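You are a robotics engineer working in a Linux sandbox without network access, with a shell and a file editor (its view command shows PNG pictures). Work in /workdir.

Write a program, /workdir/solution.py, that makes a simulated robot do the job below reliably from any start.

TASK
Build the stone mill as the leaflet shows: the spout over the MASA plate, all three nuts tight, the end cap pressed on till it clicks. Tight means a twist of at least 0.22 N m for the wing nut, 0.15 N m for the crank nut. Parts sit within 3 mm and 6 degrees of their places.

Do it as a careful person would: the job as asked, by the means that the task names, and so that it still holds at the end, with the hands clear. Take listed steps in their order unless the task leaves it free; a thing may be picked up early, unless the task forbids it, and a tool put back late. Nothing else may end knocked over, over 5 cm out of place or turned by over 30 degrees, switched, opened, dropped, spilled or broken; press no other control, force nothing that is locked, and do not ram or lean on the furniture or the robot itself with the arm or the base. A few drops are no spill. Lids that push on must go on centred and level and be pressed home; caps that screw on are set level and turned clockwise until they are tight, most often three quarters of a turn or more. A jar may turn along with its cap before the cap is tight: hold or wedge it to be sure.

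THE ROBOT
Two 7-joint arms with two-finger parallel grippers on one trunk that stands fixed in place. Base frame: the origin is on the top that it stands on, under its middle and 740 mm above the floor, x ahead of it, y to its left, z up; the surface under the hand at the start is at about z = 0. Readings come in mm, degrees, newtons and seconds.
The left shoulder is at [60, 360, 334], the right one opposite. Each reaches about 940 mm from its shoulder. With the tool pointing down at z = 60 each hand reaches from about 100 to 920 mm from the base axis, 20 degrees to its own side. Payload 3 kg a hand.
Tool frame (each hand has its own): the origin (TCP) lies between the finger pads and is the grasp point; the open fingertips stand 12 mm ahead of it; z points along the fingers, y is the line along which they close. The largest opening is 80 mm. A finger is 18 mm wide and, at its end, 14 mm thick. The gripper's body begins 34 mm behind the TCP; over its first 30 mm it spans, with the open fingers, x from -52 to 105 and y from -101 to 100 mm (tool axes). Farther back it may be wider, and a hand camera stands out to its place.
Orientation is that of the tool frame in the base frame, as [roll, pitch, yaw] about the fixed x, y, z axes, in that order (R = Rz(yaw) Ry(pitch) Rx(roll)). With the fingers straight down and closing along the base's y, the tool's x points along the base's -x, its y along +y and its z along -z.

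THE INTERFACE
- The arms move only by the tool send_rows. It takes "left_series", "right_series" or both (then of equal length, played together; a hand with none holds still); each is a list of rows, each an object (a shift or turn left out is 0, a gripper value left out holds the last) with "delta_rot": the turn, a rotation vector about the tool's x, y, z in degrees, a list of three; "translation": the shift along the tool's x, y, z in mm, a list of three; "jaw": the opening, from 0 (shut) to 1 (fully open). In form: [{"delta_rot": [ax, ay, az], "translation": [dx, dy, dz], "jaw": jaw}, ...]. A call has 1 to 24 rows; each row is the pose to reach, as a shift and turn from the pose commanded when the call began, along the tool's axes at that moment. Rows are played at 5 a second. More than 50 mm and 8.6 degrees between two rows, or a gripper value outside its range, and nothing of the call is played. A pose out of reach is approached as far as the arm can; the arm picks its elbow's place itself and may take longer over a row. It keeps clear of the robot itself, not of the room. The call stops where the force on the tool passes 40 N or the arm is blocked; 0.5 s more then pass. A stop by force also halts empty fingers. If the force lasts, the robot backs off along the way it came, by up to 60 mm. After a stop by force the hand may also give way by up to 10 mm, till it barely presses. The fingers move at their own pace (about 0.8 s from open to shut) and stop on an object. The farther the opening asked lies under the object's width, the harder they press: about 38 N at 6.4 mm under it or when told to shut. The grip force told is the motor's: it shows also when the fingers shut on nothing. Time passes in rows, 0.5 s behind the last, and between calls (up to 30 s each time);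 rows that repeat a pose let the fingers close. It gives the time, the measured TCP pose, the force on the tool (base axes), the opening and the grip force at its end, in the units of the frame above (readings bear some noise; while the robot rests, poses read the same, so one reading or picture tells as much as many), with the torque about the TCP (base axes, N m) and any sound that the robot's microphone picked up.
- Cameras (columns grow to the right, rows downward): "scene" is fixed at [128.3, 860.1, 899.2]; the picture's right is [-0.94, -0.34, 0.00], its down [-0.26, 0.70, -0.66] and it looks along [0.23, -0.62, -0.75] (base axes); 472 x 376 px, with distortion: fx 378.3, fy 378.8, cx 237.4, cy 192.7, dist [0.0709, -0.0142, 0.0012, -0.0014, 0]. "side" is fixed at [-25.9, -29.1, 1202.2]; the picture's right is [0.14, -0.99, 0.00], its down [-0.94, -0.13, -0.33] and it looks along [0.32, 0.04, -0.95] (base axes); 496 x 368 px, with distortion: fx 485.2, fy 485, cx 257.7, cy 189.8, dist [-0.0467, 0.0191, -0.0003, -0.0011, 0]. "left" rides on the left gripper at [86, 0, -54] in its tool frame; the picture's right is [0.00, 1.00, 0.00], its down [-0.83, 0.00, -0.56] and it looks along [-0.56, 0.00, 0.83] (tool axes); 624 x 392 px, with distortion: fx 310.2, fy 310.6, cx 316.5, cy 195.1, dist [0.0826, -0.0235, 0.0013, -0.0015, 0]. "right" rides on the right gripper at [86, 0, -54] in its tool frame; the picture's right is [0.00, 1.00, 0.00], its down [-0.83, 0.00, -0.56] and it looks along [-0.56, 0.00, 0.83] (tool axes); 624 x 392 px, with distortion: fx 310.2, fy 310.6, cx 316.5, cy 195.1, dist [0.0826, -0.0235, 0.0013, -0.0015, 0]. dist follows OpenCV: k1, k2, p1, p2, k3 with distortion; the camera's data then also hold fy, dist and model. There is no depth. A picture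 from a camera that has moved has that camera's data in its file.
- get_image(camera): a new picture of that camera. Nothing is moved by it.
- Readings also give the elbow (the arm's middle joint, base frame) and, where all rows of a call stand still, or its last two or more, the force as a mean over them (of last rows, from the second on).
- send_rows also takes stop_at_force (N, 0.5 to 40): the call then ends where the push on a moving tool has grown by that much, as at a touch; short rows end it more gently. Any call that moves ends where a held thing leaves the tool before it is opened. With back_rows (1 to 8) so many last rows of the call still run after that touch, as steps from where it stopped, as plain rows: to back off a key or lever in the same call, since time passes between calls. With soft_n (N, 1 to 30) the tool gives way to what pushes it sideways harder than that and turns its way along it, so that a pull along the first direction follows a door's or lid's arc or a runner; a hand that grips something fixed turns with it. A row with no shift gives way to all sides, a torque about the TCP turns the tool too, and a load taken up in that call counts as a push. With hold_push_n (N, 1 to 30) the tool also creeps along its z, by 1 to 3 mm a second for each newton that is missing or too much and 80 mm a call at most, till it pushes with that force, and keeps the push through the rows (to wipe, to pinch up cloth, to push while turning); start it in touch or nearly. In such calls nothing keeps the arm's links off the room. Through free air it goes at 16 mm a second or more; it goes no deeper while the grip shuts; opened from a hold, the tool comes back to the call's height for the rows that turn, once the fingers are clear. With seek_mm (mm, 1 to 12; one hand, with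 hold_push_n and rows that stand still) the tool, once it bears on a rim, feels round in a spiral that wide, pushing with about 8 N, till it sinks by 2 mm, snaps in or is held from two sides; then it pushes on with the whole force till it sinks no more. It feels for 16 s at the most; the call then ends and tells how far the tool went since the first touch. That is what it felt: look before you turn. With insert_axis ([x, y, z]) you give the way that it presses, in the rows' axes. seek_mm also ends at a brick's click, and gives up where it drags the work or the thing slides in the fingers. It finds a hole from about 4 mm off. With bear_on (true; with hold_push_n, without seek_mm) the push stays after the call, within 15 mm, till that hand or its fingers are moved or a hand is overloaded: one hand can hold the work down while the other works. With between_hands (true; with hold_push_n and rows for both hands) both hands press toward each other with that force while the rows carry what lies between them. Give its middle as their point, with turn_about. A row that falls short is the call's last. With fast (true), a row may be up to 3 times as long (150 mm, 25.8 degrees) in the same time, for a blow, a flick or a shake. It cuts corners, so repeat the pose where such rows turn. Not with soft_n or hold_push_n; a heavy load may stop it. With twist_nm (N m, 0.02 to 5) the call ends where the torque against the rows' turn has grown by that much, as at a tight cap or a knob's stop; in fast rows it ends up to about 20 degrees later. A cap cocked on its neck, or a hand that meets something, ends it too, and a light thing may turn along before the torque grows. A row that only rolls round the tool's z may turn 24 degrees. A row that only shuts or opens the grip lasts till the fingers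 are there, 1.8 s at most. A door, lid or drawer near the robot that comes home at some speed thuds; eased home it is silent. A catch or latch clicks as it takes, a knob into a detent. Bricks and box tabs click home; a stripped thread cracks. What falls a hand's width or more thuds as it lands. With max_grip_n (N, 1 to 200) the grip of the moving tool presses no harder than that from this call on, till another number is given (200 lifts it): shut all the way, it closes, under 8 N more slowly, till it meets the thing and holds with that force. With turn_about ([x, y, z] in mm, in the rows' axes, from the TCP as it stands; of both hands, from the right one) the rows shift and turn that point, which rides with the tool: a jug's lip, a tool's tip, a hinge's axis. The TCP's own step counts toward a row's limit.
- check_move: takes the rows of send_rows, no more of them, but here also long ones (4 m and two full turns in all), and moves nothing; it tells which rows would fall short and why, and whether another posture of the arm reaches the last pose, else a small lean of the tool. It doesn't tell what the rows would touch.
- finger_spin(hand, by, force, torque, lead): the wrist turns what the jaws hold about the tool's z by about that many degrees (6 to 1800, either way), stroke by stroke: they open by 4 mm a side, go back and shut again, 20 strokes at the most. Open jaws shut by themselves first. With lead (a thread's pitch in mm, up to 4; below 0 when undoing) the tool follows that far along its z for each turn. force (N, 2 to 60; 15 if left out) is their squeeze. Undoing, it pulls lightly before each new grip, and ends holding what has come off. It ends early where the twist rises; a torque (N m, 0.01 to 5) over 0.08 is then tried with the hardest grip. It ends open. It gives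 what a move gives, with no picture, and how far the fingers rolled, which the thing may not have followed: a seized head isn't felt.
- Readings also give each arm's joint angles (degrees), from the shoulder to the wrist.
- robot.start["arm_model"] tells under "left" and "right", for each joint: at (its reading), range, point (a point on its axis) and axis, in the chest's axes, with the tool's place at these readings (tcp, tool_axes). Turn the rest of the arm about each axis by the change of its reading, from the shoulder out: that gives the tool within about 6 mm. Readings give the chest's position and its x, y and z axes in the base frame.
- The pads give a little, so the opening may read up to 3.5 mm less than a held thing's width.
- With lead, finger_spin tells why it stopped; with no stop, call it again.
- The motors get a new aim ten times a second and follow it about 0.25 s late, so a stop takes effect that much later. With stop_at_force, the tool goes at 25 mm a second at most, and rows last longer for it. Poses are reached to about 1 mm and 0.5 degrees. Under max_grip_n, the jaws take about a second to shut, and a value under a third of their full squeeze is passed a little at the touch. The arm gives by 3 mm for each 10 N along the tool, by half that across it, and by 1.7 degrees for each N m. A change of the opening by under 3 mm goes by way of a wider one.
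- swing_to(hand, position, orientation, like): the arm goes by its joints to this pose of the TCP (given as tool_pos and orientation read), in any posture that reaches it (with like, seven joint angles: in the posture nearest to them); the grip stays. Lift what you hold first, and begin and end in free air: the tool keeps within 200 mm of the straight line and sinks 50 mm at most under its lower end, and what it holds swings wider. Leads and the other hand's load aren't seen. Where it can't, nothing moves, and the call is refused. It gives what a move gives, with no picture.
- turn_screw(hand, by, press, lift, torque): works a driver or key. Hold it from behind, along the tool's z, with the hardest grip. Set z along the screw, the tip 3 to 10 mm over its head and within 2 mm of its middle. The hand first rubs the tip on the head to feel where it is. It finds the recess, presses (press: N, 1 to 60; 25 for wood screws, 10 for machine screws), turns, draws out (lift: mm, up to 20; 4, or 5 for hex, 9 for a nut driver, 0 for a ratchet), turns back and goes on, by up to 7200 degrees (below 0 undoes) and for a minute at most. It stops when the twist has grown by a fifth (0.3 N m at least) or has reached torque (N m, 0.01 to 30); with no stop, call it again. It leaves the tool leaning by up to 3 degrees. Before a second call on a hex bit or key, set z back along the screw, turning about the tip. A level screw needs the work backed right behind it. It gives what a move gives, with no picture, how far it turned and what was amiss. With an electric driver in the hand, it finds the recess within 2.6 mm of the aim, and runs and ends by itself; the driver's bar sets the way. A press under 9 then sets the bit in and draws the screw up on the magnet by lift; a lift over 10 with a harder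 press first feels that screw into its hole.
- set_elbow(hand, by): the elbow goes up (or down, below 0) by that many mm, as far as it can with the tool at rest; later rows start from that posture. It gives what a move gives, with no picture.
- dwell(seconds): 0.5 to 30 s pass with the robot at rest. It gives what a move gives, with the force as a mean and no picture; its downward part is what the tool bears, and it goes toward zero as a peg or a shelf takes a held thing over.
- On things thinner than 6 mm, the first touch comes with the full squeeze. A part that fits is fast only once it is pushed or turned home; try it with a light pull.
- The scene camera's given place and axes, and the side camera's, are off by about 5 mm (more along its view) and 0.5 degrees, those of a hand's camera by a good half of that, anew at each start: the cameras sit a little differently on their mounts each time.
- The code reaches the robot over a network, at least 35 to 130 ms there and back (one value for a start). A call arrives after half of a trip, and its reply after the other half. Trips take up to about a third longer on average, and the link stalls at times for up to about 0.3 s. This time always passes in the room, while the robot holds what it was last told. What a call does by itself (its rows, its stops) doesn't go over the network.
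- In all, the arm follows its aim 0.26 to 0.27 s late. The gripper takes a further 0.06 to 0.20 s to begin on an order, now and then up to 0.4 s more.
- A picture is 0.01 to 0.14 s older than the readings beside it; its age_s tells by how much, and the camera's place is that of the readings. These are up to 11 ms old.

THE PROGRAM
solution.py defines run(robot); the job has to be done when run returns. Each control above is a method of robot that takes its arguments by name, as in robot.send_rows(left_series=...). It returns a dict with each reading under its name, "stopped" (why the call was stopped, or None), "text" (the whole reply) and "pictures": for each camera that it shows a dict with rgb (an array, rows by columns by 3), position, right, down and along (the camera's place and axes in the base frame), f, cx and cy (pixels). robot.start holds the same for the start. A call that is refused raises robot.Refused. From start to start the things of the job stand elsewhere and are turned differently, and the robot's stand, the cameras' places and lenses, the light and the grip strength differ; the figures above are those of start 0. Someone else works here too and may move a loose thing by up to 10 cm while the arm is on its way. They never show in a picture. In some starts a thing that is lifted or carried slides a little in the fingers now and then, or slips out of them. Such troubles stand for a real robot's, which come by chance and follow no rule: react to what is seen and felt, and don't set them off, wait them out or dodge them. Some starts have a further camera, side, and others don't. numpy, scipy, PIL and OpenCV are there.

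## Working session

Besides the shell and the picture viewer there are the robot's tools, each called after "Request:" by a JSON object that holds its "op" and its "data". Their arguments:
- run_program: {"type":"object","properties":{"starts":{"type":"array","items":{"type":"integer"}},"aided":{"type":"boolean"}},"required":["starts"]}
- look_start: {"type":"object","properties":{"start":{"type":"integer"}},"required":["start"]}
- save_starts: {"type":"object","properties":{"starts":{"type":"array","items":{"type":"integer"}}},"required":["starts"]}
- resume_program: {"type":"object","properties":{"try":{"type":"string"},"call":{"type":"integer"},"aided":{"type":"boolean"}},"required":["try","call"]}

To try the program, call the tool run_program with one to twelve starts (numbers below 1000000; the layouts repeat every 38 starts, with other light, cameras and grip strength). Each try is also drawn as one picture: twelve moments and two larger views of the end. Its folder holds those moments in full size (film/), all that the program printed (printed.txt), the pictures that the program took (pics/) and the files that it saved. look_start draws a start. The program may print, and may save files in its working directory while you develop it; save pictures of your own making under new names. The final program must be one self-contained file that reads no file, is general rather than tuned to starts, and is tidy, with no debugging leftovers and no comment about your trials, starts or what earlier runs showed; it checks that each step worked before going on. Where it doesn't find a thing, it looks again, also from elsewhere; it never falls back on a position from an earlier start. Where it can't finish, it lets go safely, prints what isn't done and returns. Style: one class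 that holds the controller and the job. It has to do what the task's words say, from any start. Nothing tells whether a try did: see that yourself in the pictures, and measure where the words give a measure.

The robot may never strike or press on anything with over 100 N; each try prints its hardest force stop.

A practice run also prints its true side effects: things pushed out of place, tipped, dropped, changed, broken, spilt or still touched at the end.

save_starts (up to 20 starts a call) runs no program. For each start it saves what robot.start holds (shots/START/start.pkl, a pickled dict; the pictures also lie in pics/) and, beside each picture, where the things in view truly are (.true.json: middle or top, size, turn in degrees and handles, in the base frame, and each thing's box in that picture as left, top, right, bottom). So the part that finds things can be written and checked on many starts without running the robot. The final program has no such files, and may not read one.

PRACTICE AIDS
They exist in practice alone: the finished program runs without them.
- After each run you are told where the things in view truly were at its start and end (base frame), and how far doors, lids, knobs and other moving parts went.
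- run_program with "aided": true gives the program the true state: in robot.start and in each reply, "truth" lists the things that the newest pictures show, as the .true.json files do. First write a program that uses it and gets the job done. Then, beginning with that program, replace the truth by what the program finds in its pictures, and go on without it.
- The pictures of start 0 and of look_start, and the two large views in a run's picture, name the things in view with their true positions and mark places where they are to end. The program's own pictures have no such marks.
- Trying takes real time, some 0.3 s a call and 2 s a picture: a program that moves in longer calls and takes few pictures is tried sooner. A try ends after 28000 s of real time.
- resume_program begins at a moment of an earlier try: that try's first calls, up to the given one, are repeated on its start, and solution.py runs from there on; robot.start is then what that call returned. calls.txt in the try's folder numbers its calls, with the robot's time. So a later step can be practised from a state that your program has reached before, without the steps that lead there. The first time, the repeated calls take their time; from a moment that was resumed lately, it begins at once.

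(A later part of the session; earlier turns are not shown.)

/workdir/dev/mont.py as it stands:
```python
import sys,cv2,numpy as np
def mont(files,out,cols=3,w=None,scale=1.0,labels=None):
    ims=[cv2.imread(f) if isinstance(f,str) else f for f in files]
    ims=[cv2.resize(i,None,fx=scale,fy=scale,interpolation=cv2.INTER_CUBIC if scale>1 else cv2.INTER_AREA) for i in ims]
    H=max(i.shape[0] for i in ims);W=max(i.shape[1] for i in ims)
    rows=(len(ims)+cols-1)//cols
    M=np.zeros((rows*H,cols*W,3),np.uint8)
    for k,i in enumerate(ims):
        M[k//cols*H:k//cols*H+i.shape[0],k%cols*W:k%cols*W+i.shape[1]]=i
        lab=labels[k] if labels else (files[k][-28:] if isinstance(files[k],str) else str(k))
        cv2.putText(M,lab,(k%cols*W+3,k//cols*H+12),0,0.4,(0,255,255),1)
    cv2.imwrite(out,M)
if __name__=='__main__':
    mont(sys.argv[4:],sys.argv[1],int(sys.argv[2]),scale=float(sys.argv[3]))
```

```bash
cd /workdir; cat dev/lg.py; python3 dev/lg.py 020_start1 "PART crank nut" "FAILED" | grep -v "STOP\|drift\|swings" | cut -c1-220 | head -120
```

```text
import sys,re,glob
f=f'/workdir/runs/{sys.argv[1]}/log.txt';a=sys.argv[2] if len(sys.argv)>2 else '';b=sys.argv[3] if len(sys.argv)>3 else None
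full=len(sys.argv)>4
on=not a;n=0
for l in open(f):
    if not on and a in l:on=True
    elif on and b and b in l:break
    if not on:continue
    l=l.rstrip()
    if ' swing ' in l and 'stopped' not in l:n+=1;continue
    if n:print(f'  ({n} swings)');n=0
    if ' look ' in l:l=' '.join(l.split()[:2])
    l=re.sub(r'stopped \(\w+ hand\): ','STOP ',l).replace('(the readings are from after the stop); the commanded pose is now the measured one','').replace('send_ ','').replace("'stop_at_force'",'saf')
    l=re.sub(r'(left|right)? ?joints allow.*?\]','',l)
    l=re.sub(r'\s+',' ',l).replace('[ ','[').replace(', ',' ')
    if not full:
        if l.startswith(' #') and 'look' not in l and 'STOP' not in l and 'seek' not in l and 'spin' not in l and 'finge' not in l:continue
        if ' look' in l:continue
    print(re.sub(r'head pan tilt: \[[^]]*\]','',l)[:330])
PART crank nut
 plan crank nut left True 1.33 [0.0 0.0 17.0 -0.0 -0.0 -165.0]
 confirm [-0.09 0.42 0.0 -0.0 0.0 0.01] 0.62
 confirm [0.39 0.11 0.77 0.0 0.0 0.0] 0.44
 grasp [-0.98 0.37 -0.44 0.07 -0.04 -0.08] 0.46 25.3
 slid [0.03 -0.03 0.06 0.01 0.05 0.0] 0.56 0.56 0.46
 mate [-0.06 -0.01 165.62 -0.0 -0.0 100.17] 0.45
 TRUE crank nut: true-bel[-0.7 -0.9 -0.1] @[0. -0.4 218. ] yaw85/85.0 tilt0/0.1 z[209.0 226.0] | crank: true-bel[-0.5 -3.5 -4.6] @[6. -40.4 198. ] yaw-80/100.1 tilt4/0.0 z[158.0 239.0]
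 slid [0.0 -0.04 -0.02 0.02 0.02 0.0] 0.54 0.54 0.46
 mate [-0.05 -0.06 165.62 -0.0 -0.0 100.2] 0.39
 TRUE crank nut: true-bel[-1.4 0.2 -0.5] @[-2. -0.4 211. ] yaw85/84.9 tilt0/0.1 z[203.0 219.0] | crank: true-bel[-0.5 -3.4 -4.6] @[6. -40.4 198. ] yaw-80/100.2 tilt4/0.0 z[158.0 239.0]
 felt 0 1.12 [0.0 0.0 0.0] [-0.8 -0.3 5.1]
 seated at [-0.08 -1.03 189.33 0.06 -0.15 84.96]
 stroke 68.0 68.5 0.15 [-0.07 -1.02 189.13] [0.01 -0.01 -0.04] [0.3 0.2 3.0] 25.3 None
 crank 100.16 -18.12 0.27 0.22
 TRUE crank: true-bel[38.7 -50. -4.6] @[3. -38.4 198. ] yaw-84/-18.1 tilt4/0.0 z[158.0 239.0] | crank nut: true-bel[-0.9 1.6 -1.1] @[-1. 0.6 196. ] yaw17/16.4 tilt0/0.1 z[188.0 204.0]
 stroke 121.1 121.1 0.15 [-0.07 -1.03 188.53] [0.02 0.0 0.0] [-0.1 -0.3 2.5] 24.9 None
 crank -18.12 -102.47 0.32 0.22
 TRUE crank: true-bel[-6.1 -75. -3.6] @[2. -38.4 199. ] yaw-85/-102.5 tilt4/0.0 z[158.0 239.0] | crank nut: true-bel[-0.9 1.6 -0.5] @[-1. 0.6 196. ] yaw-103/-104.7 tilt0/0.1 z[188.0 204.0]
 stroke 37.2 37.5 0.15 [-0.12 -1.03 188.43] [0.01 0.03 0.03] [-1.0 0.1 3.0] 25.4 None
 crank -102.47 95.18 0.17 0.15
 TRUE crank: true-bel[-1.3 -3. -4.6] @[2. -40.4 198. ] yaw-85/95.2 tilt4/0.0 z[157.0 239.0] | crank nut: true-bel[-0.8 -0.4 -0.4] @[-1. -1.4 196. ] yaw-139/-142.2 tilt1/0.1 z[188.0 204.0]
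 stroke 55.3 55.4 0.15 [-0.09 -1.04 188.23] [0.01 0.04 -0.02] [0.7 -0.3 2.9] 25.2 None
 crank 95.18 95.09 0.31 0.31
 TRUE crank: true-bel[-1.2 -3. -4.6] @[2. -40.4 198. ] yaw-85/95.1 tilt4/0.0 z[158.0 239.0] | crank nut: true-bel[-0.9 -0.3 -0.2] @[-1. -1.4 196. ] yaw166/162.4 tilt1/0.1 z[188.0 204.0]
 stroke 51.8 52.1 0.15 [-0.13 -0.96 188.23] [0.0 -0.02 0.0] [-0.8 1.6 2.7] 25.3 None
 crank 95.09 -95.6 0.41 0.36
 TRUE crank: true-bel[-1.5 -77.7 -4.6] @[2. -40.4 198. ] yaw-86/-95.6 tilt4/0.0 z[158.0 239.0] | crank nut: true-bel[0.2 0.6 -0.2] @[0. -0.4 196. ] yaw114/110.3 tilt0/0.1 z[187.0 204.0]
 stroke 43.8 44.1 0.15 [-0.15 -0.93 188.13] [-0.01 0.02 0.02] [-0.5 0.6 2.2] 25.5 None
 crank -95.6 -107.83 0.39 0.37
 TRUE crank: true-bel[-9.3 -75.1 -4.6] @[2. -39.4 198. ] yaw-86/-107.8 tilt4/0.0 z[158.0 239.0] | crank nut: true-bel[0.2 0.5 -1.1] @[0. -0.4 195. ] yaw70/66.2 tilt0/0.1 z[187.0 204.0]
 stroke 32.1 32.0 0.15 [-0.1 -0.88 188.03] [0.04 0.01 0.02] [1.0 1.1 2.8] 25.6 None
 crank -107.83 -108.58 0.37 0.37
 TRUE crank: true-bel[-9.8 -75.9 -4.6] @[2. -40.4 198. ] yaw-86/-108.6 tilt4/0.0 z[158.0 239.0] | crank nut: true-bel[0.1 0.5 -1. ] @[0. -0.4 195. ] yaw38/34.2 tilt0/0.1 z[187.0 203.0]
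 crank -108.58 -100.24 0.23 0.23
 TRUE crank: true-bel[-3.5 -76.3 -4.6] @[3. -39.4 198. ] yaw-85/-100.2 tilt4/0.0 z[158.0 238.0] | crank nut: true-bel[0.1 0.5 -1. ] @[0. -0.4 195. ] yaw38/34.2 tilt0/0.1 z[187.0 203.0]
 stroke 35.9 36.4 0.15 [-0.18 -0.81 187.93] [-0.02 0.02 0.0] [-1.6 1.4 4.4] 25.5 None
 crank -100.24 96.38 0.2 0.16
 TRUE crank: true-bel[-1. -1.1 -3.6] @[3. -38.4 199. ] yaw-86/96.4 tilt4/0.0 z[159.0 239.0] | crank nut: true-bel[1.2 1.4 -0.9] @[1. 0.6 195. ] yaw2/-2.2 tilt0/0.1 z[187.0 203.0]
 stroke 51.7 51.9 0.15 [-0.21 -0.73 187.83] [0.03 0.0 0.03] [-0.6 1.5 3.1] 25.6 None
 crank 96.38 -47.51 0.25 0.22
 TRUE crank: true-bel[28.5 -68. -4.6] @[3. -40.4 198. ] yaw-86/-47.5 tilt4/0.0 z[158.0 239.0] | crank nut: true-bel[1.2 -0.7 -0.8] @[1. -1.4 195. ] yaw-49/-54.1 tilt0/0.1 z[187.0 203.0]
 stroke 90.9 91.1 0.15 [-0.25 -0.67 187.63] [-0.12 0.14 -0.01] [-0.8 1.2 3.5] 25.6 None
 crank -47.51 -108.01 0.43 0.41
 TRUE crank: true-bel[-9.5 -76. -4.6] @[2. -40.4 198. ] yaw-85/-108.0 tilt4/0.0 z[157.0 239.0] | crank nut: true-bel[0.3 -0.7 -0.6] @[0. -1.4 195. ] yaw-140/-145.2 tilt1/0.1 z[187.0 203.0]
 crank -108.01 98.92 0.23 0.23
 TRUE crank: true-bel[-2.7 -3.3 -4.6] @[3. -40.4 198. ] yaw-84/98.9 tilt4/0.0 z[158.0 239.0] | crank nut: true-bel[0.3 -0.7 -0.6] @[0. -1.4 195. ] yaw-140/-145.2 tilt1/0.1 z[187.0 203.0]
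 stroke 56.3 56.7 0.15 [-0.29 -0.63 187.53] [0.0 0.02 0.0] [-0.8 0.9 1.9] 25.1 None
 crank 98.92 97.99 0.19 0.19
 TRUE crank: true-bel[-1.1 -1.2 -3.6] @[4. -38.4 199. ] yaw-84/98.0 tilt3/0.0 z[159.0 238.0] | crank nut: true-bel[0.3 1.2 -0.5] @[0. 0.6 195. ] yaw165/158.1 tilt0/0.1 z[187.0 203.0]
 stroke 52.0 52.1 0.15 [-0.35 -0.61 187.43] [0.01 -0.04 0.0] [-1.1 0.3 2.7] 25.0 None
 crank 97.99 -94.11 0.42 0.33
 TRUE crank: true-bel[-0.6 -77.8 -4.6] @[2. -40.4 198. ] yaw-86/-94.1 tilt4/0.0 z[158.0 239.0] | crank nut: true-bel[0.4 -0.8 -0.4] @[0. -1.4 195. ] yaw112/106.0 tilt1/0.1 z[186.0 203.0]
 stroke 43.9 44.0 0.15 [-0.36 -0.57 187.33] [0.01 0.05 -0.01] [-0.3 0.8 2.4] 25.7 None
 crank -94.11 -93.98 0.41 0.41
 TRUE crank: true-bel[-0.5 -77.8 -4.6] @[2. -40.4 198. ] yaw-86/-94.0 tilt4/0.0 z[158.0 239.0] | crank nut: true-bel[0.4 -0.8 -1.3] @[0. -1.4 194. ] yaw68/62.0 tilt1/0.1 z[186.0 203.0]
 stroke 44.3 44.5 0.15 [-0.45 -0.48 187.23] [0.05 0.1 -0.01] [-1.8 1.9 4.9] 24.7 None
 crank -93.98 95.68 0.33 0.31
 TRUE crank: true-bel[-1.6 -3. -4.6] @[2. -40.4 198. ] yaw-86/95.7 tilt4/0.0 z[157.0 239.0] | crank nut: true-bel[0.5 -0.9 -1.2] @[0. -1.4 194. ] yaw23/17.5 tilt1/0.1 z[186.0 203.0]
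 stroke 51.9 52.1 0.15 [-0.43 -0.28 187.13] [0.09 0.03 0.0] [0.4 3.9 3.0] 25.4 None
 crank 95.68 -96.39 0.24 0.24
 TRUE crank: true-bel[-2. -78.6 -4.6] @[2. -41.4 198. ] yaw-86/-96.4 tilt4/0.0 z[157.0 239.0] | crank nut: true-bel[-0.5 -2.1 -1.1] @[-1. -2.4 194. ] yaw-30/-34.6 tilt1/0.1 z[186.0 202.0]
 stroke 39.7 39.9 0.15 [-0.43 -0.26 186.93] [0.13 -0.1 0.02] [0.0 0.5 2.4] 24.8 None
 crank -96.39 -97.09 0.38 0.38
 TRUE crank: true-bel[-3.4 -76.5 -4.6] @[1. -39.4 198. ] yaw-86/-97.1 tilt4/0.0 z[158.0 239.0] | crank nut: true-bel[-0.5 -0.1 -0.9] @[-1. -0.4 194. ] yaw-70/-74.5 tilt0/0.1 z[186.0 202.0]
 stroke 40.4 40.7 0.15 [-0.39 -0.27 186.83] [0.01 -0.05 0.03] [0.9 -0.2 4.9] 25.3 None
 crank -97.09 -96.91 0.36 0.36
 TRUE crank: true-bel[-3.2 -77.5 -4.6] @[1. -40.4 198. ] yaw-86/-96.9 tilt4/0.0 z[158.0 239.0] | crank nut: true-bel[-0.6 -1.1 -0.8] @[-1. -1.4 194. ] yaw-111/-115.2 tilt1/0.1 z[186.0 202.0]
 stroke 40.1 40.3 0.15 [-0.4 -0.22 186.73] [0.03 0.05 -0.01] [-0.2 0.9 2.6] 25.4 None
 crank -96.91 94.45 0.27 0.22
 TRUE crank: true-bel[-1.6 -2.9 -4.6] @[1. -40.4 198. ] yaw-86/94.4 tilt4/0.0 z[157.0 239.0] | crank nut: true-bel[-0.6 -1.2 -0.7] @[-1. -1.4 194. ] yaw-151/-155.5 tilt1/0.1 z[186.0 202.0]
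 stroke 51.5 51.8 0.15 [-0.44 -0.24 186.63] [0.03 0.03 -0.02] [-0.9 -0.4 3.0] 25.3 None
 crank 94.45 -44.58 0.26 0.24
 TRUE crank: true-bel[28.1 -66.6 -4.6] @[1. -40.4 198. ] yaw-86/-44.6 tilt4/0.0 z[157.0 239.0] | crank nut: true-bel[-0.5 -1.1 -0.6] @[-1. -1.4 194. ] yaw157/152.7 tilt1/0.1 z[186.0 202.0]
 stroke 91.4 91.5 0.15 [-0.33 -0.28 186.43] [-0.03 -0.19 0.07] [2.3 -0.8 2.1] 25.4 None
 crank -44.58 -45.19 0.23 0.23
 TRUE crank: true-bel[27.9 -66.8 -4.6] @[1. -40.4 198. ] yaw-86/-45.2 tilt4/0.0 z[158.0 239.0] | crank nut: true-bel[-0.6 -0.1 -1.4] @[-1. -0.4 193. ] yaw66/61.2 tilt0/0.1 z[185.0 202.0]
 stroke 87.9 88.0 0.15 [-0.29 -0.07 186.13] [0.14 -0.11 -0.03] [0.8 4.3 2.6] 25.4 None
 crank -45.19 -45.13 0.42 0.42
 TRUE crank: true-bel[27.9 -67.8 -4.6] @[1. -41.4 198. ] yaw-86/-45.1 tilt4/0.0 z[157.0 239.0] | crank nut: true-bel[0.3 -1.3 -1.1] @[0. -1.4 193. ] yaw-22/-26.8 tilt1/0.1 z[185.0 201.0]
 stroke 92.0 92.3 0.15 [-0.28 -0.09 185.83] [0.0 0.0 0.0] [0.2 -0.4 3.1] 25.4 None
 crank -45.13 -44.81 0.4 0.4
 TRUE crank: true-bel[28. -65.6 -4.6] @[1. -39.4 198. ] yaw-87/-44.8 tilt4/0.0 z[158.0 239.0] | crank nut: true-bel[-0.7 -0.3 -0.8] @[-1. -0.4 193. ] yaw-114/-119.1 tilt0/0.1 z[185.0 201.0]
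 stroke 91.9 92.2 0.15 [-0.27 -0.08 185.53] [-0.01 0.11 -0.03] [0.2 0.2 4.0] 25.4 None
 crank -44.81 -44.82 0.41 0.41
 TRUE crank: true-bel[28. -66.6 -4.6] @[1. -40.4 198. ] yaw-87/-44.8 tilt4/0.0 z[158.0 239.0] | crank nut: true-bel[0.3 -1.3 -0.5] @[0. -1.4 193. ] yaw154/148.7 tilt0/0.1 z[185.0 201.0]
 stroke 91.8 92.2 0.15 [-0.25 -0.05 185.23] [0.05 -0.01 0.0] [0.3 0.5 2.4] 25.3 None
 crank -44.82 -92.42 0.42 0.41
 TRUE crank: true-bel[-0.2 -76.7 -4.6] @[1. -39.4 198. ] yaw-87/-92.4 tilt4/0.0 z[158.0 239.0] | crank nut: true-bel[0.3 -0.3 -1.2] @[0. -0.4 192. ] yaw62/56.5 tilt0/0.1 z[184.0 201.0]
 stroke 44.5 44.8 0.15 [-0.31 0.06 185.13] [0.02 0.02 0.01] [-1.1 2.3 4.4] 24.9 None
 crank -92.42 95.47 0.2 0.2
 TRUE crank: true-bel[-1.2 -2.9 -4.6] @[2. -40.4 198. ] yaw-87/95.5 tilt4/0.0 z[158.0 239.0] | crank nut: true-bel[0.3 -1.5 -1.1] @[0. -1.4 192. ] yaw19/11.7 tilt1/0.1 z[184.0 200.0]
 stroke 47.9 48.1 0.15 [-0.35 0.1 185.03] [0.0 0.01 -0.04] [-0.8 0.8 3.0] 25.3 None
 crank 95.47 95.61 0.17 0.17
 TRUE crank: true-bel[-1.3 -1.9 -4.6] @[2. -39.4 198. ] yaw-87/95.6 tilt4/0.0 z[158.0 239.0] | crank nut: true-bel[1.4 -0.5 -1. ] @[1. -0.4 192. ] yaw-29/-36.4 tilt0/0.1 z[184.0 200.0]
 stroke 47.8 48.0 0.15 [-0.35 0.12 184.93] [-0.02 0.06 0.0] [0.0 0.3 4.2] 25.4 None
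 crank 95.61 95.58 0.22 0.22
 TRUE crank: true-bel[-1.3 -2.8 -4.6] @[2. -40.4 198. ] yaw-87/95.6 tilt4/0.0 z[158.0 239.0] | crank nut: true-bel[1.4 -0.5 -0.9] @[1. -0.4 192. ] yaw-77/-84.4 tilt0/0.1 z[184.0 200.0]
 stroke 47.9 47.9 0.15 [-0.41 0.17 184.73] [-0.07 0.02 -0.01] [-1.3 1.0 2.8] 24.8 None
 crank 95.58 -84.47 0.43 0.33
 TRUE crank: true-bel[5. -77.5 -4.6] @[1. -40.4 198. ] yaw-87/-84.5 tilt4/0.0 z[157.0 239.0] | crank nut: true-bel[0.4 -1.6 -0.7] @[0. -1.4 192. ] yaw-125/-132.3 tilt1/0.1 z[184.0 200.0]
CHECKPOINT trouble2 606
 TROUBLE the crank nut would not get tight
 confirm [1.88 1.12 0.01 -0.0 -0.0 0.02] 0.0
CHECKPOINT trouble3 615
 TROUBLE the crank nut is not where it was
CHECKPOINT trouble4 654
 TROUBLE the crank nut is nowhere to be seen
CHECKPOINT trouble5 694
 TROUBLE the crank nut is nowhere to be seen
CHECKPOINT trouble6 734
 TROUBLE the crank nut is nowhere to be seen
CHECKPOINT trouble7 773
 TROUBLE the crank nut is nowhere to be seen
```

```bash
cd /workdir; python3 dev/lg.py 020_start20 "PART crank" "FAILED" | grep -v "drift\|swings" | cut -c1-200 | grep -v "^ crank -\|^ crank [0-9]" | awk 'NR<30 || NR%3==0 || /STOP|TROUBLE|CHECK/' | head -90; cat runs/020_start20/printed.txt | tail -30 | cut -c1-400
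```

```text
PART crank
 plan crank left False 3.17 [-75.5 0.0 54.0 -0.0 -0.0 -150.0]
 confirm [0.24 -2.36 -0.0 0.0 -0.0 -0.15] 0.56
 confirm [0.13 0.05 0.0 -0.0 -0.0 -0.21] 0.35
 grasp [0.54 0.11 -0.2 -0.07 0.07 -0.49] 0.6 7.4
 slid [-0.07 0.01 0.06 -0.0 0.07 -0.15] 0.6 0.6 0.6
 confirm [0.51 -0.62 -0.0 0.0 -0.0 -0.29] 0.54
 plan crank right True 0.51 [-30.0 0.0 13.0 0.0 -0.0 0.0]
 confirm [1.09 2.65 0.0 0.0 -0.0 0.19] 0.52
 confirm [0.0 0.01 0.03 -0.0 -0.0 -0.07] 0.23
 grasp [0.55 -0.1 0.0 0.14 -0.05 0.4] 0.59 15.3
 slid [-0.19 -0.01 0.05 0.08 -0.09 -0.06] 0.6 0.6 0.59
 mate [0.0 -0.0 3.66 0.0 0.0 8.78] 0.0
 TRUE crank: true-bel[-0. -1.1 0.3] @[5.3 -36.9 246. ] yaw-81/98.3 tilt0/0.2 z[209.0 283.0] | spindle: true-bel[1.3 -0.9 0.3] @[1.3 -0.9 99. ] yaw-170/8.7 tilt0/0.0 z[4.0 195.0]
 slid [-0.1 -0.01 0.08 0.05 -0.07 -0.03] 0.63 0.63 0.59
 mate [0.0 -0.0 3.66 0.0 0.0 8.78] 0.0
 TRUE crank: true-bel[0.3 -1.9 -0.1] @[6.3 -38.9 241. ] yaw-81/98.7 tilt0/0.1 z[204.0 279.0] | spindle: true-bel[1.3 -0.9 0.3] @[1.3 -0.9 99. ] yaw-170/8.7 tilt0/0.0 z[4.0 195.0]
 felt 0 15.51 [0.0 0.0 0.0] [0.0 -0.8 -0.8]
 felt 0 1.31 [0.0 0.0 0.0] [0.1 -0.4 -0.5]
 felt 0 -2.28 [0.0 0.0 0.0] [-0.2 -0.1 1.7]
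 seated at [0.16 0.52 163.37 0.0 -0.2 98.81]
 lies at [0.11 -0.21 163.53 -1.18 -0.87 99.24] [-0.22 -0.08 -2.12 -1.25 0.29 0.47] 0.49
 TRUE crank: true-bel[1.1 -4.7 -2.7] @[6.3 -41.9 198. ] yaw-81/99.2 tilt4/1.3 z[157.0 239.0] | spindle: true-bel[0.3 -1.9 0.3] @[0.3 -1.9 99. ] yaw-171/8.7 tilt1/0.0 z[4.0 195.0]
CHECKPOINT crank 286
PART crank nut
 plan crank nut right True 0.57 [0.0 0.0 17.0 0.0 -0.0 60.0]
 confirm [-0.73 1.03 0.0 -0.0 -0.0 0.03] 0.68
 confirm [-0.07 0.01 0.13 0.0 -0.0 -0.01] 0.56
 grasp [0.46 0.04 -0.54 -0.12 0.26 -0.03] 0.57 24.8
 slid [-0.0 -0.0 -0.0 -0.01 0.04 -0.0] 0.59 0.59 0.57
 slid [-0.01 -0.01 -0.02 0.0 0.01 -0.0] 0.59 0.59 0.57
 felt 0 6.4 [0.0 0.0 0.0] [0.0 0.0 2.9]
 slid [-0.0 -0.02 0.01 0.0 0.02 -0.0] 0.57 0.57 0.57
 stroke 68.0 67.7 0.15 [-0.14 -0.0 188.47] [-0.02 -0.02 0.01] [0.1 0.0 3.0] 24.8 None
 TRUE crank: true-bel[-1. -2.7 -2.5] @[-33.7 -20.9 198. ] yaw-148/29.2 tilt4/0.0 z[158.0 239.0] | crank nut: true-bel[-0.5 -0.8 -0.2] @[-0.7 -0.9 196. ] yaw-169/-169.5 tilt0/0.2 z[188.0 204.0]
 stroke 116.9 117.2 0.15 [-0.1 -0.13 187.67] [-0.03 0.06 0.02] [0.2 -0.8 3.4] 24.9 None
 TRUE crank: true-bel[0.6 1.2 -2.5] @[-17.7 34.1 198. ] yaw119/-60.9 tilt4/0.0 z[158.0 239.0] | crank nut: true-bel[0.4 -0.8 -0.5] @[0.3 -0.9 195. ] yaw-152/-151.1 tilt0/0.2 z[187.0 203.0]
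 stroke 63.7 64.2 0.15 [-0.11 -0.12 187.27] [-0.07 -0.04 -0.04] [0.2 -0.1 3.9] 25.4 None
 TRUE crank: true-bel[6.3 71.1 -2.5] @[16.3 35.1 198. ] yaw68/105.5 tilt4/0.0 z[158.0 239.0] | crank nut: true-bel[1.5 -0.7 -0.1] @[1.3 -0.9 195. ] yaw39/40.3 tilt0/0.2 z[187.0 203.0]
 stroke 43.8 44.2 0.15 [-0.2 -0.17 186.87] [-0.12 0.19 -0.05] [-1.2 0.1 2.0] 24.7 None
 TRUE crank: true-bel[28.5 48.2 -2.5] @[38.3 12.1 198. ] yaw22/105.0 tilt4/0.0 z[158.0 239.0] | crank nut: true-bel[1.5 -1.7 0.3] @[1.3 -1.9 195. ] yaw-93/-92.0 tilt1/0.2 z[187.0 203.0]
 stroke 44.0 43.9 0.15 [-0.29 -0.18 186.46] [-0.04 0.02 -0.05] [-1.0 -0.1 3.6] 25.3 None
 TRUE crank: true-bel[29.4 20.1 -2.5] @[39.3 -15.9 198. ] yaw-19/105.1 tilt4/0.0 z[157.0 239.0] | crank nut: true-bel[2.7 -1.7 0.7] @[2.3 -1.9 195. ] yaw137/139.8 tilt1/0.2 z[186.0 203.0]
 stroke 40.1 40.2 0.15 [-0.31 -0.32 185.86] [-0.06 0.04 -0.03] [0.3 -1.0 3.9] 25.5 None
 TRUE crank: true-bel[29.2 1.2 -2.5] @[24.3 -35.9 198. ] yaw-55/82.4 tilt5/0.0 z[157.0 239.0] | crank nut: true-bel[2.6 -2.6 0.2] @[2.3 -2.9 194. ] yaw13/15.9 tilt1/0.2 z[186.0 203.0]
 stroke 43.8 43.9 0.15 [-0.28 -0.25 185.66] [-0.08 0.0 0.0] [0.2 -0.5 2.3] 25.5 None
 TRUE crank: true-bel[0.9 -4.5 -2.5] @[3.3 -41.9 198. ] yaw-87/93.5 tilt4/0.0 z[158.0 239.0] | crank nut: true-bel[1.7 -2.6 0.4] @[1.3 -2.9 194. ] yaw-79/-75.9 tilt1/0.2 z[186.0 202.0]
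 TRUE crank: true-bel[1.1 -5.2 -2.5] @[-6.7 -41.9 198. ] yaw-101/77.8 tilt4/0.0 z[157.0 239.0] | crank nut: true-bel[1.7 -2.6 0.7] @[1.3 -2.9 194. ] yaw-112/-108.6 tilt1/0.2 z[186.0 202.0]
 TRUE crank: true-bel[1. -4.2 -2.5] @[-6.7 -40.9 198. ] yaw-101/78.1 tilt4/0.0 z[158.0 239.0] | crank nut: true-bel[1.7 -1.6 0.7] @[1.3 -1.9 194. ] yaw-112/-108.6 tilt1/0.2 z[186.0 202.0]
 TRUE crank: true-bel[1. -4.2 -2.6] @[-6.7 -40.9 198. ] yaw-101/78.0 tilt4/0.0 z[158.0 239.0] | crank nut: true-bel[1.7 -1.6 0.7] @[1.3 -1.9 194. ] yaw-112/-108.6 tilt1/0.2 z[186.0 202.0]
CHECKPOINT trouble1 389
 TROUBLE the crank nut would not get tight
CHECKPOINT trouble2 399
 TROUBLE the crank nut is not where it was
CHECKPOINT trouble3 436
 TROUBLE the crank nut is nowhere to be seen
CHECKPOINT trouble4 475
 TROUBLE the crank nut is nowhere to be seen
CHECKPOINT trouble5 515
 TROUBLE the crank nut is nowhere to be seen
CHECKPOINT trouble6 556
 TROUBLE the crank nut is nowhere to be seen
770s the crank nut would not get tight
788s the crank nut is not where it was
862s the crank nut is nowhere to be seen
950s the crank nut is nowhere to be seen
1032s the crank nut is nowhere to be seen
1122s the crank nut is nowhere to be seen
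FAILED crank nut the crank nut is nowhere to be seen
t 1121.6
```

```bash
cd /workdir; grep -n "CHECKPOINT" runs/020_start20/log.txt runs/020_start1/log.txt; tail -3 runs/020_start20/calls.txt; grep -n "" runs/020_start20/calls.txt | sed -n '200,204p'
```

```text
runs/020_start20/log.txt:21:CHECKPOINT cheat 19
runs/020_start20/log.txt:77:CHECKPOINT spindle 54
runs/020_start20/log.txt:132:CHECKPOINT bridge 87
runs/020_start20/log.txt:187:CHECKPOINT bush 119
runs/020_start20/log.txt:271:CHECKPOINT first wing nut 169
runs/020_start20/log.txt:381:CHECKPOINT second wing nut 239
runs/020_start20/log.txt:455:CHECKPOINT crank 286
runs/020_start20/log.txt:689:CHECKPOINT trouble1 389
runs/020_start20/log.txt:702:CHECKPOINT trouble2 399
runs/020_start20/log.txt:741:CHECKPOINT trouble3 436
runs/020_start20/log.txt:782:CHECKPOINT trouble4 475
runs/020_start20/log.txt:824:CHECKPOINT trouble5 515
runs/020_start20/log.txt:867:CHECKPOINT trouble6 556
runs/020_start1/log.txt:22:CHECKPOINT cheat 20
runs/020_start1/log.txt:52:CHECKPOINT spindle_aside 42
runs/020_start1/log.txt:119:CHECKPOINT trough 76
runs/020_start1/log.txt:165:CHECKPOINT bed stone 104
runs/020_start1/log.txt:218:CHECKPOINT spindle 137
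runs/020_start1/log.txt:273:CHECKPOINT runner stone 168
runs/020_start1/log.txt:320:CHECKPOINT trouble1 194
runs/020_start1/log.txt:386:CHECKPOINT feed worm 231
runs/020_start1/log.txt:434:CHECKPOINT hopper 259
runs/020_start1/log.txt:484:CHECKPOINT bridge 287
runs/020_start1/log.txt:531:CHECKPOINT bush 314
runs/020_start1/log.txt:647:CHECKPOINT first wing nut 390
runs/020_start1/log.txt:782:CHECKPOINT second wing nut 474
runs/020_start1/log.txt:826:CHECKPOINT crank 497
runs/020_start1/log.txt:1069:CHECKPOINT trouble2 606
runs/020_start1/log.txt:1081:CHECKPOINT trouble3 615
runs/020_start1/log.txt:1122:CHECKPOINT trouble4 654
runs/020_start1/log.txt:1164:CHECKPOINT trouble5 694
runs/020_start1/log.txt:1206:CHECKPOINT trouble6 734
runs/020_start1/log.txt:1247:CHECKPOINT trouble7 773
554 1120.4 s swing_to
555 1121.6 s swing_to
556 1121.6 s get_image
200:200 381.5 s send_rows
201:201 383.6 s swing_to
202:202 385.1 s swing_to
203:203 386.8 s swing_to
204:204 387.9 s swing_to
```

```bash
cd /workdir; python3 dev/lg.py 020_start1 "PART runner" "CHECKPOINT feed" full | cut -c1-260 | head -70
```

```text
PART runner stone
 plan runner stone right True 2.32 [0.0 0.0 43.94 -29.23 34.83 76.14]
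 #138 272.8 r n1 [0. 0. 0.][0. 0. 0.] -> [344.3 30.5 176.1] [-179.7 60.3 10.2] F[-1.1 0.2 -0.2] M[-0.02 -0.04 -0.01] o67.7 g0.0
  (6 swings)
#145 look
 confirm [0.72 -0.3 -0.0 0.0 0.0 -1.79] 0.67
 #146 287.3 r n12 [-35.4 0.4 39.5][-1.2 0. 1.4] {saf: 6} -> [449.9 -270.7 51.8] [-180.0 -42.0 150.4] F[-0.3 -0.3 0.0] M[-0.01 -0.01 -0.03] o67.7 g0.2
#147 look
 confirm [0.13 0.0 -0.13 0.0 0.0 -0.24] 0.59
 #148 289.9 r n4 [-4.5 -0.3 5.2][-0. 0.1 0.2] {saf: 5} -> [448.3 -271.0 43.8] [179.9 -41.9 150.4] F[-0.3 -0.3 0.2] M[-0.02 -0.04 0.0] o67.7 g0.0
 #149 291.4 r n1 [0. 0. 0.][0. 0. 0.] -> [448.4 -271.0 43.8] [179.9 -41.9 150.0] F[-0.7 -0.1 0.4] M[0.04 0.06 0.03] o51.9 g23.7
#150 look
 grasp [-1.0 -0.03 -1.06 1.75 0.12 -1.78] 0.69 51.9
 #151 293.7 r n6 [40.2 -0.1 -44.5][0. 0. 0.] -> [447.4 -270.4 104.0] [180.0 -41.9 150.0] F[0.1 -0.7 -6.3] M[-0.01 -0.03 0.02] o51.9 g24.2
  (4 swings)
#156 look
 slid [0.05 -0.01 0.03 -0.06 -0.03 0.03] 0.7 0.7 0.69
 drift [-0.07 -0.35 0.02 -0.01 0.01 -0.01] 0.71
 mate [-0.05 -0.0 3.21 0.07 -0.35 9.88] 0.47
 TRUE runner stone: true-bel[0.5 0.6 0.6] @[1. -0.4 232. ] yaw-78/-77.6 tilt0/0.2 z[209.0 254.0] | spindle: true-bel[0.6 0.8 0.8] @[0. 0.6 99. ] yaw-170/9.8 tilt0/0.4 z[4.0 195.0]
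 #157 300.8 r n1 [-2.6 0.6 5.3][-1.9 -0.1 1.7] -> [333.5 29.8 247.4] [179.9 -41.8 177.5] F[-0.1 0.4 -6.2] M[0.0 0.02 0.01] o51.9 g23.8
#158 look
 slid [0.02 -0.0 0.0 -0.03 -0.02 0.01] 0.7 0.7 0.69
 drift [-0.25 -0.24 -0.09 -0.0 0.01 0.01] 0.69
 mate [-0.05 -0.01 3.21 0.08 -0.24 10.44] 0.58
 TRUE runner stone: true-bel[-0.1 1.1 0.5] @[-1. 0.6 226. ] yaw-80/-80.1 tilt0/0.2 z[203.0 248.0] | spindle: true-bel[0.5 0.8 0.8] @[0. 0.6 99. ] yaw-170/10.4 tilt0/0.3 z[4.0 195.0]
 #159 302.5 r n1 [-5.4 0. 5.1][0.4 0.2 -0.4] {saf: 8} -> [334.2 30.1 240.6] [179.9 -41.8 178.1] F[0.9 0.7 -6.5] M[-0.01 0.02 0.01] o51.9 g23.7
 #160 307.1 r n20 [-0. -0. -0.][0. -0. -0.] {'hold_push_n': 4 'insert_axis': [-0.6659880579648755 -0.0031553951316049605 0.7459557293363571]} -> [334.0 29.6 214.4] [179.9 -41.8 178.1] F[-0.1 0.6 -5.9] M[0.02 0.01 -0.02] o51.9 g24.2
 felt 0 112.84 [0.0 0.0 0.0] [-0.1 0.6 0.4]
 #161 311.8 r n20 [-0. 0. -0.][-0. -0. -0.] {'hold_push_n': 4 'insert_axis': [-0.6659880579648763 -0.003155395131604865 0.7459557293363573]} -> [334.0 30.2 188.3] [179.9 -41.8 178.1] F[0.1 0.9 -5.9] M[-0.01 0.01 -0.02] o51.9 g24.4
 felt 0 86.74 [0.0 0.0 0.0] [0.1 0.9 0.4]
 #162 316.4 r n20 [-0.1 0.1 -0.1][-0. -0. -0.] {'hold_push_n': 4 'insert_axis': [-0.6659880579648763 -0.003155395131604865 0.7459557293363573]} -> [333.4 30.3 162.5] [179.9 -41.8 178.1] F[0.2 -0.1 -5.3] M[0.03 0.04 0.0] o51.9 g24.0
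 felt 0 60.94 [0.0 0.0 0.0] [0.2 -0.1 1.0]
 #163 321.0 r n20 [-0.1 0.1 -0. ][-0. -0. -0.] {'hold_push_n': 4 'insert_axis': [-0.6659880579648763 -0.003155395131604865 0.7459557293363573]} -> [334.3 29.8 136.8] [179.9 -41.8 178.0] F[0.2 0.5 -5.8] M[0.0 0.04 0.01] o51.9 g24.3
 felt 0 35.24 [0.0 0.0 0.0] [0.2 0.5 0.5]
 #164 325.6 r n20 [-0.1 0.1 -0. ][-0. -0. -0.] {'hold_push_n': 4 'insert_axis': [-0.6659880579648763 -0.003155395131604865 0.7459557293363573]} -> [334.4 29.5 111.5] [179.9 -41.8 178.1] F[0.0 -0.3 -7.1] M[0.02 -0.03 0.03] o51.9 g23.8
 felt 0 9.94 [0.0 0.0 0.0] [0.0 -0.3 -0.8]
 #165 327.7 r n7 [-0.1 0.1 -0. ][-0. -0. -0.] {'hold_push_n': 4 'insert_axis': [-0.6659880579648763 -0.003155395131604865 0.7459557293363573]} -> [334.3 30.0 102.8] [179.9 -41.8 178.1] F[0.0 0.5 -7.0] M[0.05 0.01 -0.01] o51.9 g23.9
 felt 0 1.24 [0.0 0.0 0.0] [0.0 0.5 -0.7]
 seated at [0.19 -0.33 58.94 0.13 -0.16 -79.48]
 #166 328.7 r n1 [0. 0. 0.][0. 0. 0.] -> [334.4 30.1 103.0] [179.9 -41.8 178.1] F[0.9 0.2 0.2] M[-0.01 -0.02 -0.04] o67.9 g0.2
 #167 332.1 r n14 [100.4 0.4 -113.7][0.1 0. 0. ] -> [334.0 29.6 255.1] [179.9 -41.7 178.0] F[-0.6 0.5 -0.2] M[0.0 -0.03 0.0] o67.9 g0.1
#168 look
 drift [-0.03 -0.18 0.1 0.0 0.01 -0.01] 0.71
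 lies at [0.52 -0.39 50.76 0.13 0.03 -79.22] [0.43 0.69 0.06 -0.17 0.04 0.34] 0.8
 TRUE runner stone: true-bel[-0.5 1. 1.2] @[0. 0.6 74. ] yaw-79/-79.3 tilt0/0.1 z[52.0 96.0] | spindle: true-bel[0.5 0.8 0.8] @[0. 0.6 99. ] yaw-169/10.4 tilt0/0.3 z[4.0 195.0]
CHECKPOINT runner stone 168
PART feed worm
 plan feed worm left True 1.9 [0.0 0.0 44.88 -62.15 8.18 153.82]
 #169 336.9 l n1 [0. 0. 0.][0. 0. 0.] -> [262.2 794.1 468.1] [179.9 0.1 -145.5] F[-0.1 1.0 0.0] M[-0.02 0.01 -0.02] o40.4 g0.0
  (5 swings)
#175 look
 confirm [-1.03 -0.27 -0.0 0.0 -0.0 -0.01] 0.45
 #176 351.5 l n13 [-39.6 0.3 41.1][-0.1 0.1 0. ] {saf: 6} -> [399.3 225.0 50.2] [179.8 -43.8 -142.8] F[-0.8 -0.4 -0.1] M[0.01 0.01 -0.01] o40.4 g0.1
#177 look
 confirm [-0.05 -0.05 -0.17 -0.0 -0.0 0.1] 0.28
 #178 353.5 l n4 [-5.2 -0. 4.9][0.1 0. -0.1] {saf: 5} -> [400.5 226.3 43.4] [179.8 -43.8 -142.8] F[-0.1 -0.2 -0.9] M[0.03 -0.01 0.04] o40.4 g0.0
 #179 354.7 l n1 [0. 0. 0.][0. 0. 0.] -> [400.5 226.3 43.5] [-179.8 -44.2 -143.0] F[0.4 -0.7 0.8] M[0.01 -0.01 0.02] o26.4 g24.2
#180 look
 grasp [0.13 0.14 0.29 -0.41 -0.19 0.23] 0.5 26.4
 #181 357.0 l n6 [43.8 0. -45.3][0. 0. -0.] -> [400.4 226.5 106.6] [-179.9 -44.2 -143.0] F[0.4 0.2 -0.4] M[-0.01 -0.01 0.0] o26.4 g24.3
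  (2 swings)
#184 look
 slid [0.06 0.0 -0.05 0.01 0.05 -0.01] 0.45 0.45 0.5
 drift [0.14 0.17 0.58 -0.01 0.05 0.03] 0.65
 mate [-0.0 0.01 3.21 -0.04 -0.02 10.32] 0.26
 TRUE feed worm: true-bel[-0.2 -0.6 0.9] @[-1. -0.4 235. ] yaw-170/-170.2 tilt0/0.6 z[210.0 260.0] | spindle: true-bel[0.1 0.5 0.8] @[0. 0.6 99. ] yaw-169/10.3 tilt0/0.0 z[4.0 195.0]
 #185 362.5 l n1 [-5.1 -0.2 4.3][0.5 0.4 -0. ] -> [335.8 28.5 247.7] [-179.7 -44.1 175.6] F[-0.5 1.3 -0.4] M[0.0 0.01 -0.02] o26.4 g24.1
#186 look
 slid [0.05 -0.01 -0.02 0.01 0.05 -0.02] 0.46 0.46 0.5
```

```bash
cd /workdir/dev; cat p0.txt p1.txt | sort -n | cut -c1-260; cat dv.py | head -40; cat map.py | head -50
```

```text
0 [385  80] 70s spindle>l30(6) secondw>r-0(6) | FAIL[feed worm @[308.0, -261.0] no hand can take h] bush>l55(7)
1 [335  30] 99s spindle>l30(5) path8s | troughr-20(6) bushl-0(6) firstwi>r-0(4) secondw>l40(7)
2 [335  30] 192s spindle>l-22(6) | bush>r40(5) path23s firstwi>r-0(5) path16s secondw>l20(6) crank>l-0(5)
3 [385 380] 77s feedwor>l56(6) secondw>l20(8) | FAIL[spindle @[-121.0, -5.0] no hand can take h] cranknu>r-20(6) endcapl-0(9)
4 [385  80] 152s | path28s bush>r40(5) path15s firstwi>r-20(5) crank>r55(6) path13s endcap>l40(9)
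5 [335  30] 272s spindle>r15(6) | NOWAY NOWAY NOWAY path112s bush>l20(7) NOWAY path15s secondw>l20(4) crank>l20(6)
6 [335  30] 159s spindle>l30(5) | path6s NOWAY path35s feedwor>r56(6) path9s bushr-0(6) secondw>l40(5) path9s path14s
7 [385  80] 201s spindle>l30(4) | bridgel-15(9) NOWAY path61s bush>l-20(7) NOWAY NOWAY NOWAY path46s FAIL[first wing nut @[-276.0, -63.0] no hand can take h] secondw>r-20(4)
8 [385 380] 81s bush>l-0(8) | FAIL[spindle @[-124.0, -13.0] no hand can take h] firstwi>l20(5) crank>l55(7) cranknu>r-0(5)
9 [335 -70] 115s spindle>l15(5) cranknu>r40(8) | firstwi>l40(4) FAIL[second wing nut @[-102.0, 81.0] no hand can take h] crank>r40(6)
10 [ 385 -120] 105s spindle>l15(6) | feedwor>l-0(2) path7s firstwi>l-20(4)
11 [385  80] 156s spindle>r-0(4) | path16s firstwi>r-0(5) path8s crank>l-0(3) path16s
12 [385 -20] 124s spindle>l30(4) endcap>l-0(2) | secondw>l20(3)
13 [385 480] 119s path15s spindle>l42(12) path12s | FAIL[bridge @[283.0, -427.0] no hand can take h] path14s bush>l55(10) firstwi>l40(4) secondwl-0(6) cranknu>l40(8)
14 [385 -20] 73s | feedwor>r-0(3)
15 [385  80] 74s | FAIL[bridge @[281.0, -419.0] no hand can take h] firstwi>r-20(6) FAIL[second wing nut @[113.0, 115.0] no hand can take h] endcap>r-20(2)
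16 [385  30] 77s spindle>l15(5) | bush>r40(5) firstwi>r40(3) FAIL[second wing nut @[112.0, 93.0] no hand can take h]
17 [385  80] 99s spindle>l30(6) | troughl20(7) FAIL[bridge @[288.0, -359.0] no hand can take h] bush>r55(6) firstwi>r-0(5) secondw>l20(5) endcap>l-20(4)
18 [385 -20] 87s | FAIL[spindle @[-115.0, 46.0] no hand can take h] bush>r55(6) firstwi>l40(8) path10s
19 [385 380] 51s | FAIL[spindle @[-128.0, 73.0] no hand can take h] bush>r-0(7) FAIL[first wing nut @[-198.0, 105.0] no hand can take h] grip>l55(6) endcapl-0(9)
20 [385 130] 71s | secondw>l20(4) crank>l-0(3)
21 [385 -20] 71s spindle>l30(8) | secondw>l-20(7)
22 [335 -20] 122s spindle>l30(6) | FAIL[trough @[-124.0, 339.0] no hand can take h] feedwor>l20(3) path7s path8s NOWAY path26s
23 [385 180] 83s spindle>r-22(9) firstwi>l-0(4) cranknu>r-20(5) | bush>r55(6)
24 [385 -20] 133s spindle>l30(4) secondw>l-0(2) | path8s bush>r40(5) FAIL[first wing nut @[-99.0, 84.0] no hand can take h] cranknu>r40(4) NOWAY path38s
25 [335  30] 95s spindle>l30(6) | feedworr44(6) firstwi>r-0(4) crank>r55(9)
26 [385 380] 57s | FAIL[spindle @[-128.0, 18.0] no hand can take h] FAIL[feed worm @[294.0, -254.0] no hand can take h] firstwi>l40(9) cranknu>l40(10)
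27 [385 380] 135s | FAIL[spindle @[-160.0, 42.0] no hand can take h] bushl-0(9) firstwi>l-0(5) crankl40(6) cranknul-0(8) endcapl-0(14) path61s
28 [385 180] 115s spindle>r-12(7) path9s | FAIL[first wing nut @[-165.0, 152.0] no hand can take h] crank>l55(6) path12s gripr-0(7) path10s FAIL[end cap @[-197.0, 210.0] no hand can take h]
29 [385 -20] 86s | firstwi>l20(3) cranknu>r40(8) path8s
30 [385  80] 82s | secondw>r20(2) crank>r55(5) path12s
31 [385 380] 62s | FAIL[spindle @[-127.0, -16.0] no hand can take h] feedwor>l56(6) firstwi>l40(5) FAIL[end cap @[306.0, 260.0] no hand can take h]
32 [385  80] 107s spindle>l30(5) | FAIL[trough @[-167.0, 326.0] no hand can take h] firstwi>l20(5) secondw>r-0(3) NOWAY path40s
33 [385  80] 63s | FAIL[spindle @[-113.0, 3.0] no hand can take h] path12s FAIL[end cap @[-214.0, 316.0] no hand can take h]
34 [385  80] 91s secondw>r-0(3) | path21s firstwi>l-20(6)
35 [335 -70] 87s spindle>l-0(7) endcap>r-0(5) | firstwi>r-20(4)
36 [385 380] 85s | troughl20(7) FAIL[spindle @[-116.0, -17.0] no hand can take h] bushl-0(7) firstwi>l55(13) secondw>l-0(5) crank>l55(8) cranknul-0(8)
37 [ 385 -120] 65s | FAIL[spindle @[-117.0, 14.0] no hand can take h] bush>r55(9) crank>r20(4)
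import sys;sys.path.insert(0,'/workdir/dev')
from mill import *
import mill,pickle,glob,time
from mont import mont
np.set_printoptions(precision=2,suppress=True,linewidth=170)
CAL={'left':[0.2,-0.55,-3.93,0.07,-0.1,-0.07],'right':[1.32,3.48,-2.28,0,-0.02,0.01]}
def oldview(n,run='004_start0'):
    p,_,l=pickle.load(open(f'/workdir/runs/{run}/{n}.pkl','rb'))
    h=min(('left','right'),key=lambda h:abs(norm(np.array(l[h+'_tool_pos'])-p['position'])-102))
    v=make_view(p,l[h+'_opening']);v.camera=v.told@twist(CAL[h]);v.name=n;v.hand=h;return v
def overlay(v,items,size=420,others=None,pad=14,flip=True,label=None,box=None):
    pts=[];ws=[]
    for shape,pose in items:
        rel=inv(v.camera)@pose
        P,t,w=seen_edges(v,shape,rel,finger_bodies(v.tool,v.opening)+[o for o in items if o[1] is not pose]+(others or []))
        pts.append(project(v,apply(rel,P)));ws.append(w)
    allp=np.vstack(pts);ws=np.concatenate(ws)
    ref=pts[0] if len(pts[0]) else np.array([[0,0],[623,391]])
    if box is not None:ref=np.array(box)
    lo=ref.min(0)-pad;hi=ref.max(0)+pad;c=(lo+hi)/2;k=size/(hi-lo).max()
    s=-k if flip else k
    M=np.array([[s,0,size/2-s*c[0]],[0,s,size/2-s*c[1]]])
    im=cv2.warpAffine(np.ascontiguousarray(v.rgb[:,:,::-1]),M,(size,size),flags=cv2.INTER_CUBIC)
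    for p,w in zip(allp@M[:,:2].T+M[:,2],ws):
        cv2.circle(im,(int(p[0]*16),int(p[1]*16)),12,(0,255,0) if w>.55 else (255,255,0),-1,cv2.LINE_AA,4)
    if label:cv2.putText(im,label,(3,size-6),0,.42,(255,255,255),1)
    return im
def fitpose(vs,shape,pose,spread=(5,5,.3,.05,.05,8),reaches=(6,4,2.5,1.5)):
    for _ in range(2):
        S=[(v,*seen_edges(v,shape,inv(v.camera)@pose,finger_bodies(v.tool,v.opening))) for v in vs]
        P=lambda x:shift(*pose[:3,3]+x[:3])@turn(*x[3:6])@shift(*-pose[:3,3])@pose
        x,sup=fit_edges(S,lambda x:[inv(v.camera)@P(x) for v in vs],spread,reaches)
        pose=P(x);reaches=reaches[-2:]
    return pose,sup
def loadv(f,cal=None):
    d=pickle.load(open(f,'rb'));d['rgb']=cv2.imdecode(d['rgb'],1)
    v=Record(**d);v.tints=None;v.tones=cv2.GaussianBlur(v.rgb.astype(np.float32)@OPPONENT.T,(0,0),0.6);v.name=f.split('/')[-1][:-4]
    if cal:v.camera=v.told@twist(cal[v.hand])
    return v
def runv(run,tag='',cal=None):return [loadv(f,cal) for f in sorted(glob.glob(f'/workdir/runs/{run}*/v[0-9]*_{tag}*.pkl'))]
import json,glob,pickle,cv2,sys
import numpy as np
sys.path.insert(0,'dev')
from mont import mont
def truth(s):
    th={}
    for f in glob.glob(f'/workdir/shots/{s%38}/pics/*.true.json'):
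        for t in json.load(open(f))['things']:
            th[(t['name'],tuple(t['centre']))]=t
    return list(th.values())
ab={'masa trough':'T','bed stone':'B','mill spindle':'S','runner stone':'R','feed worm':'worm','corn hopper':'H','mill bridge':'BR','bearing bush':'bush','mill crank':'CR','crank grip':'grip','wing nut':'wn','crank nut':'cn','end cap':'cap','stone mill leaflet':'L'}
if __name__=='__main__':
  ims=[]
  for s in range(38):
    k=0.28
    im=np.full((230,470,3),255,np.uint8)
    P=lambda p:(int((1020-p[1])*k),int((760-p[0])*k))
    for y in(360,-360): cv2.circle(im,P((60,y)),int(90*k),(150,150,150),-1)
    cv2.circle(im,P((0,0)),int(50*k),(150,150,150),-1)
    for t in truth(s):
        sx,sy,sz=t['size']
        if t['tilt']==90: sx,sy=sz,sx
        a=np.radians(t['yaw']);R=np.array([[np.cos(a),-np.sin(a)],[np.sin(a),np.cos(a)]])
        pts=[P(R@np.array([i*sx/2,j*sy/2])+t['centre'][:2]) for i,j in((1,1),(1,-1),(-1,-1),(-1,1))]
        cv2.polylines(im,[np.array(pts)],True,(200,0,0),1)
        cv2.putText(im,ab.get(t['name'],'?'),P(t['centre']),0,0.35,(0,0,200),1)
    cv2.rectangle(im,(0,0),(469,229),(0,0,0))
    cv2.putText(im,str(s),(20,30),0,0.6,(0,0,0),2)
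    ims.append(im)
  mont(ims[:20],'v/a.png',4);mont(ims[20:],'v/b.png',4)
```

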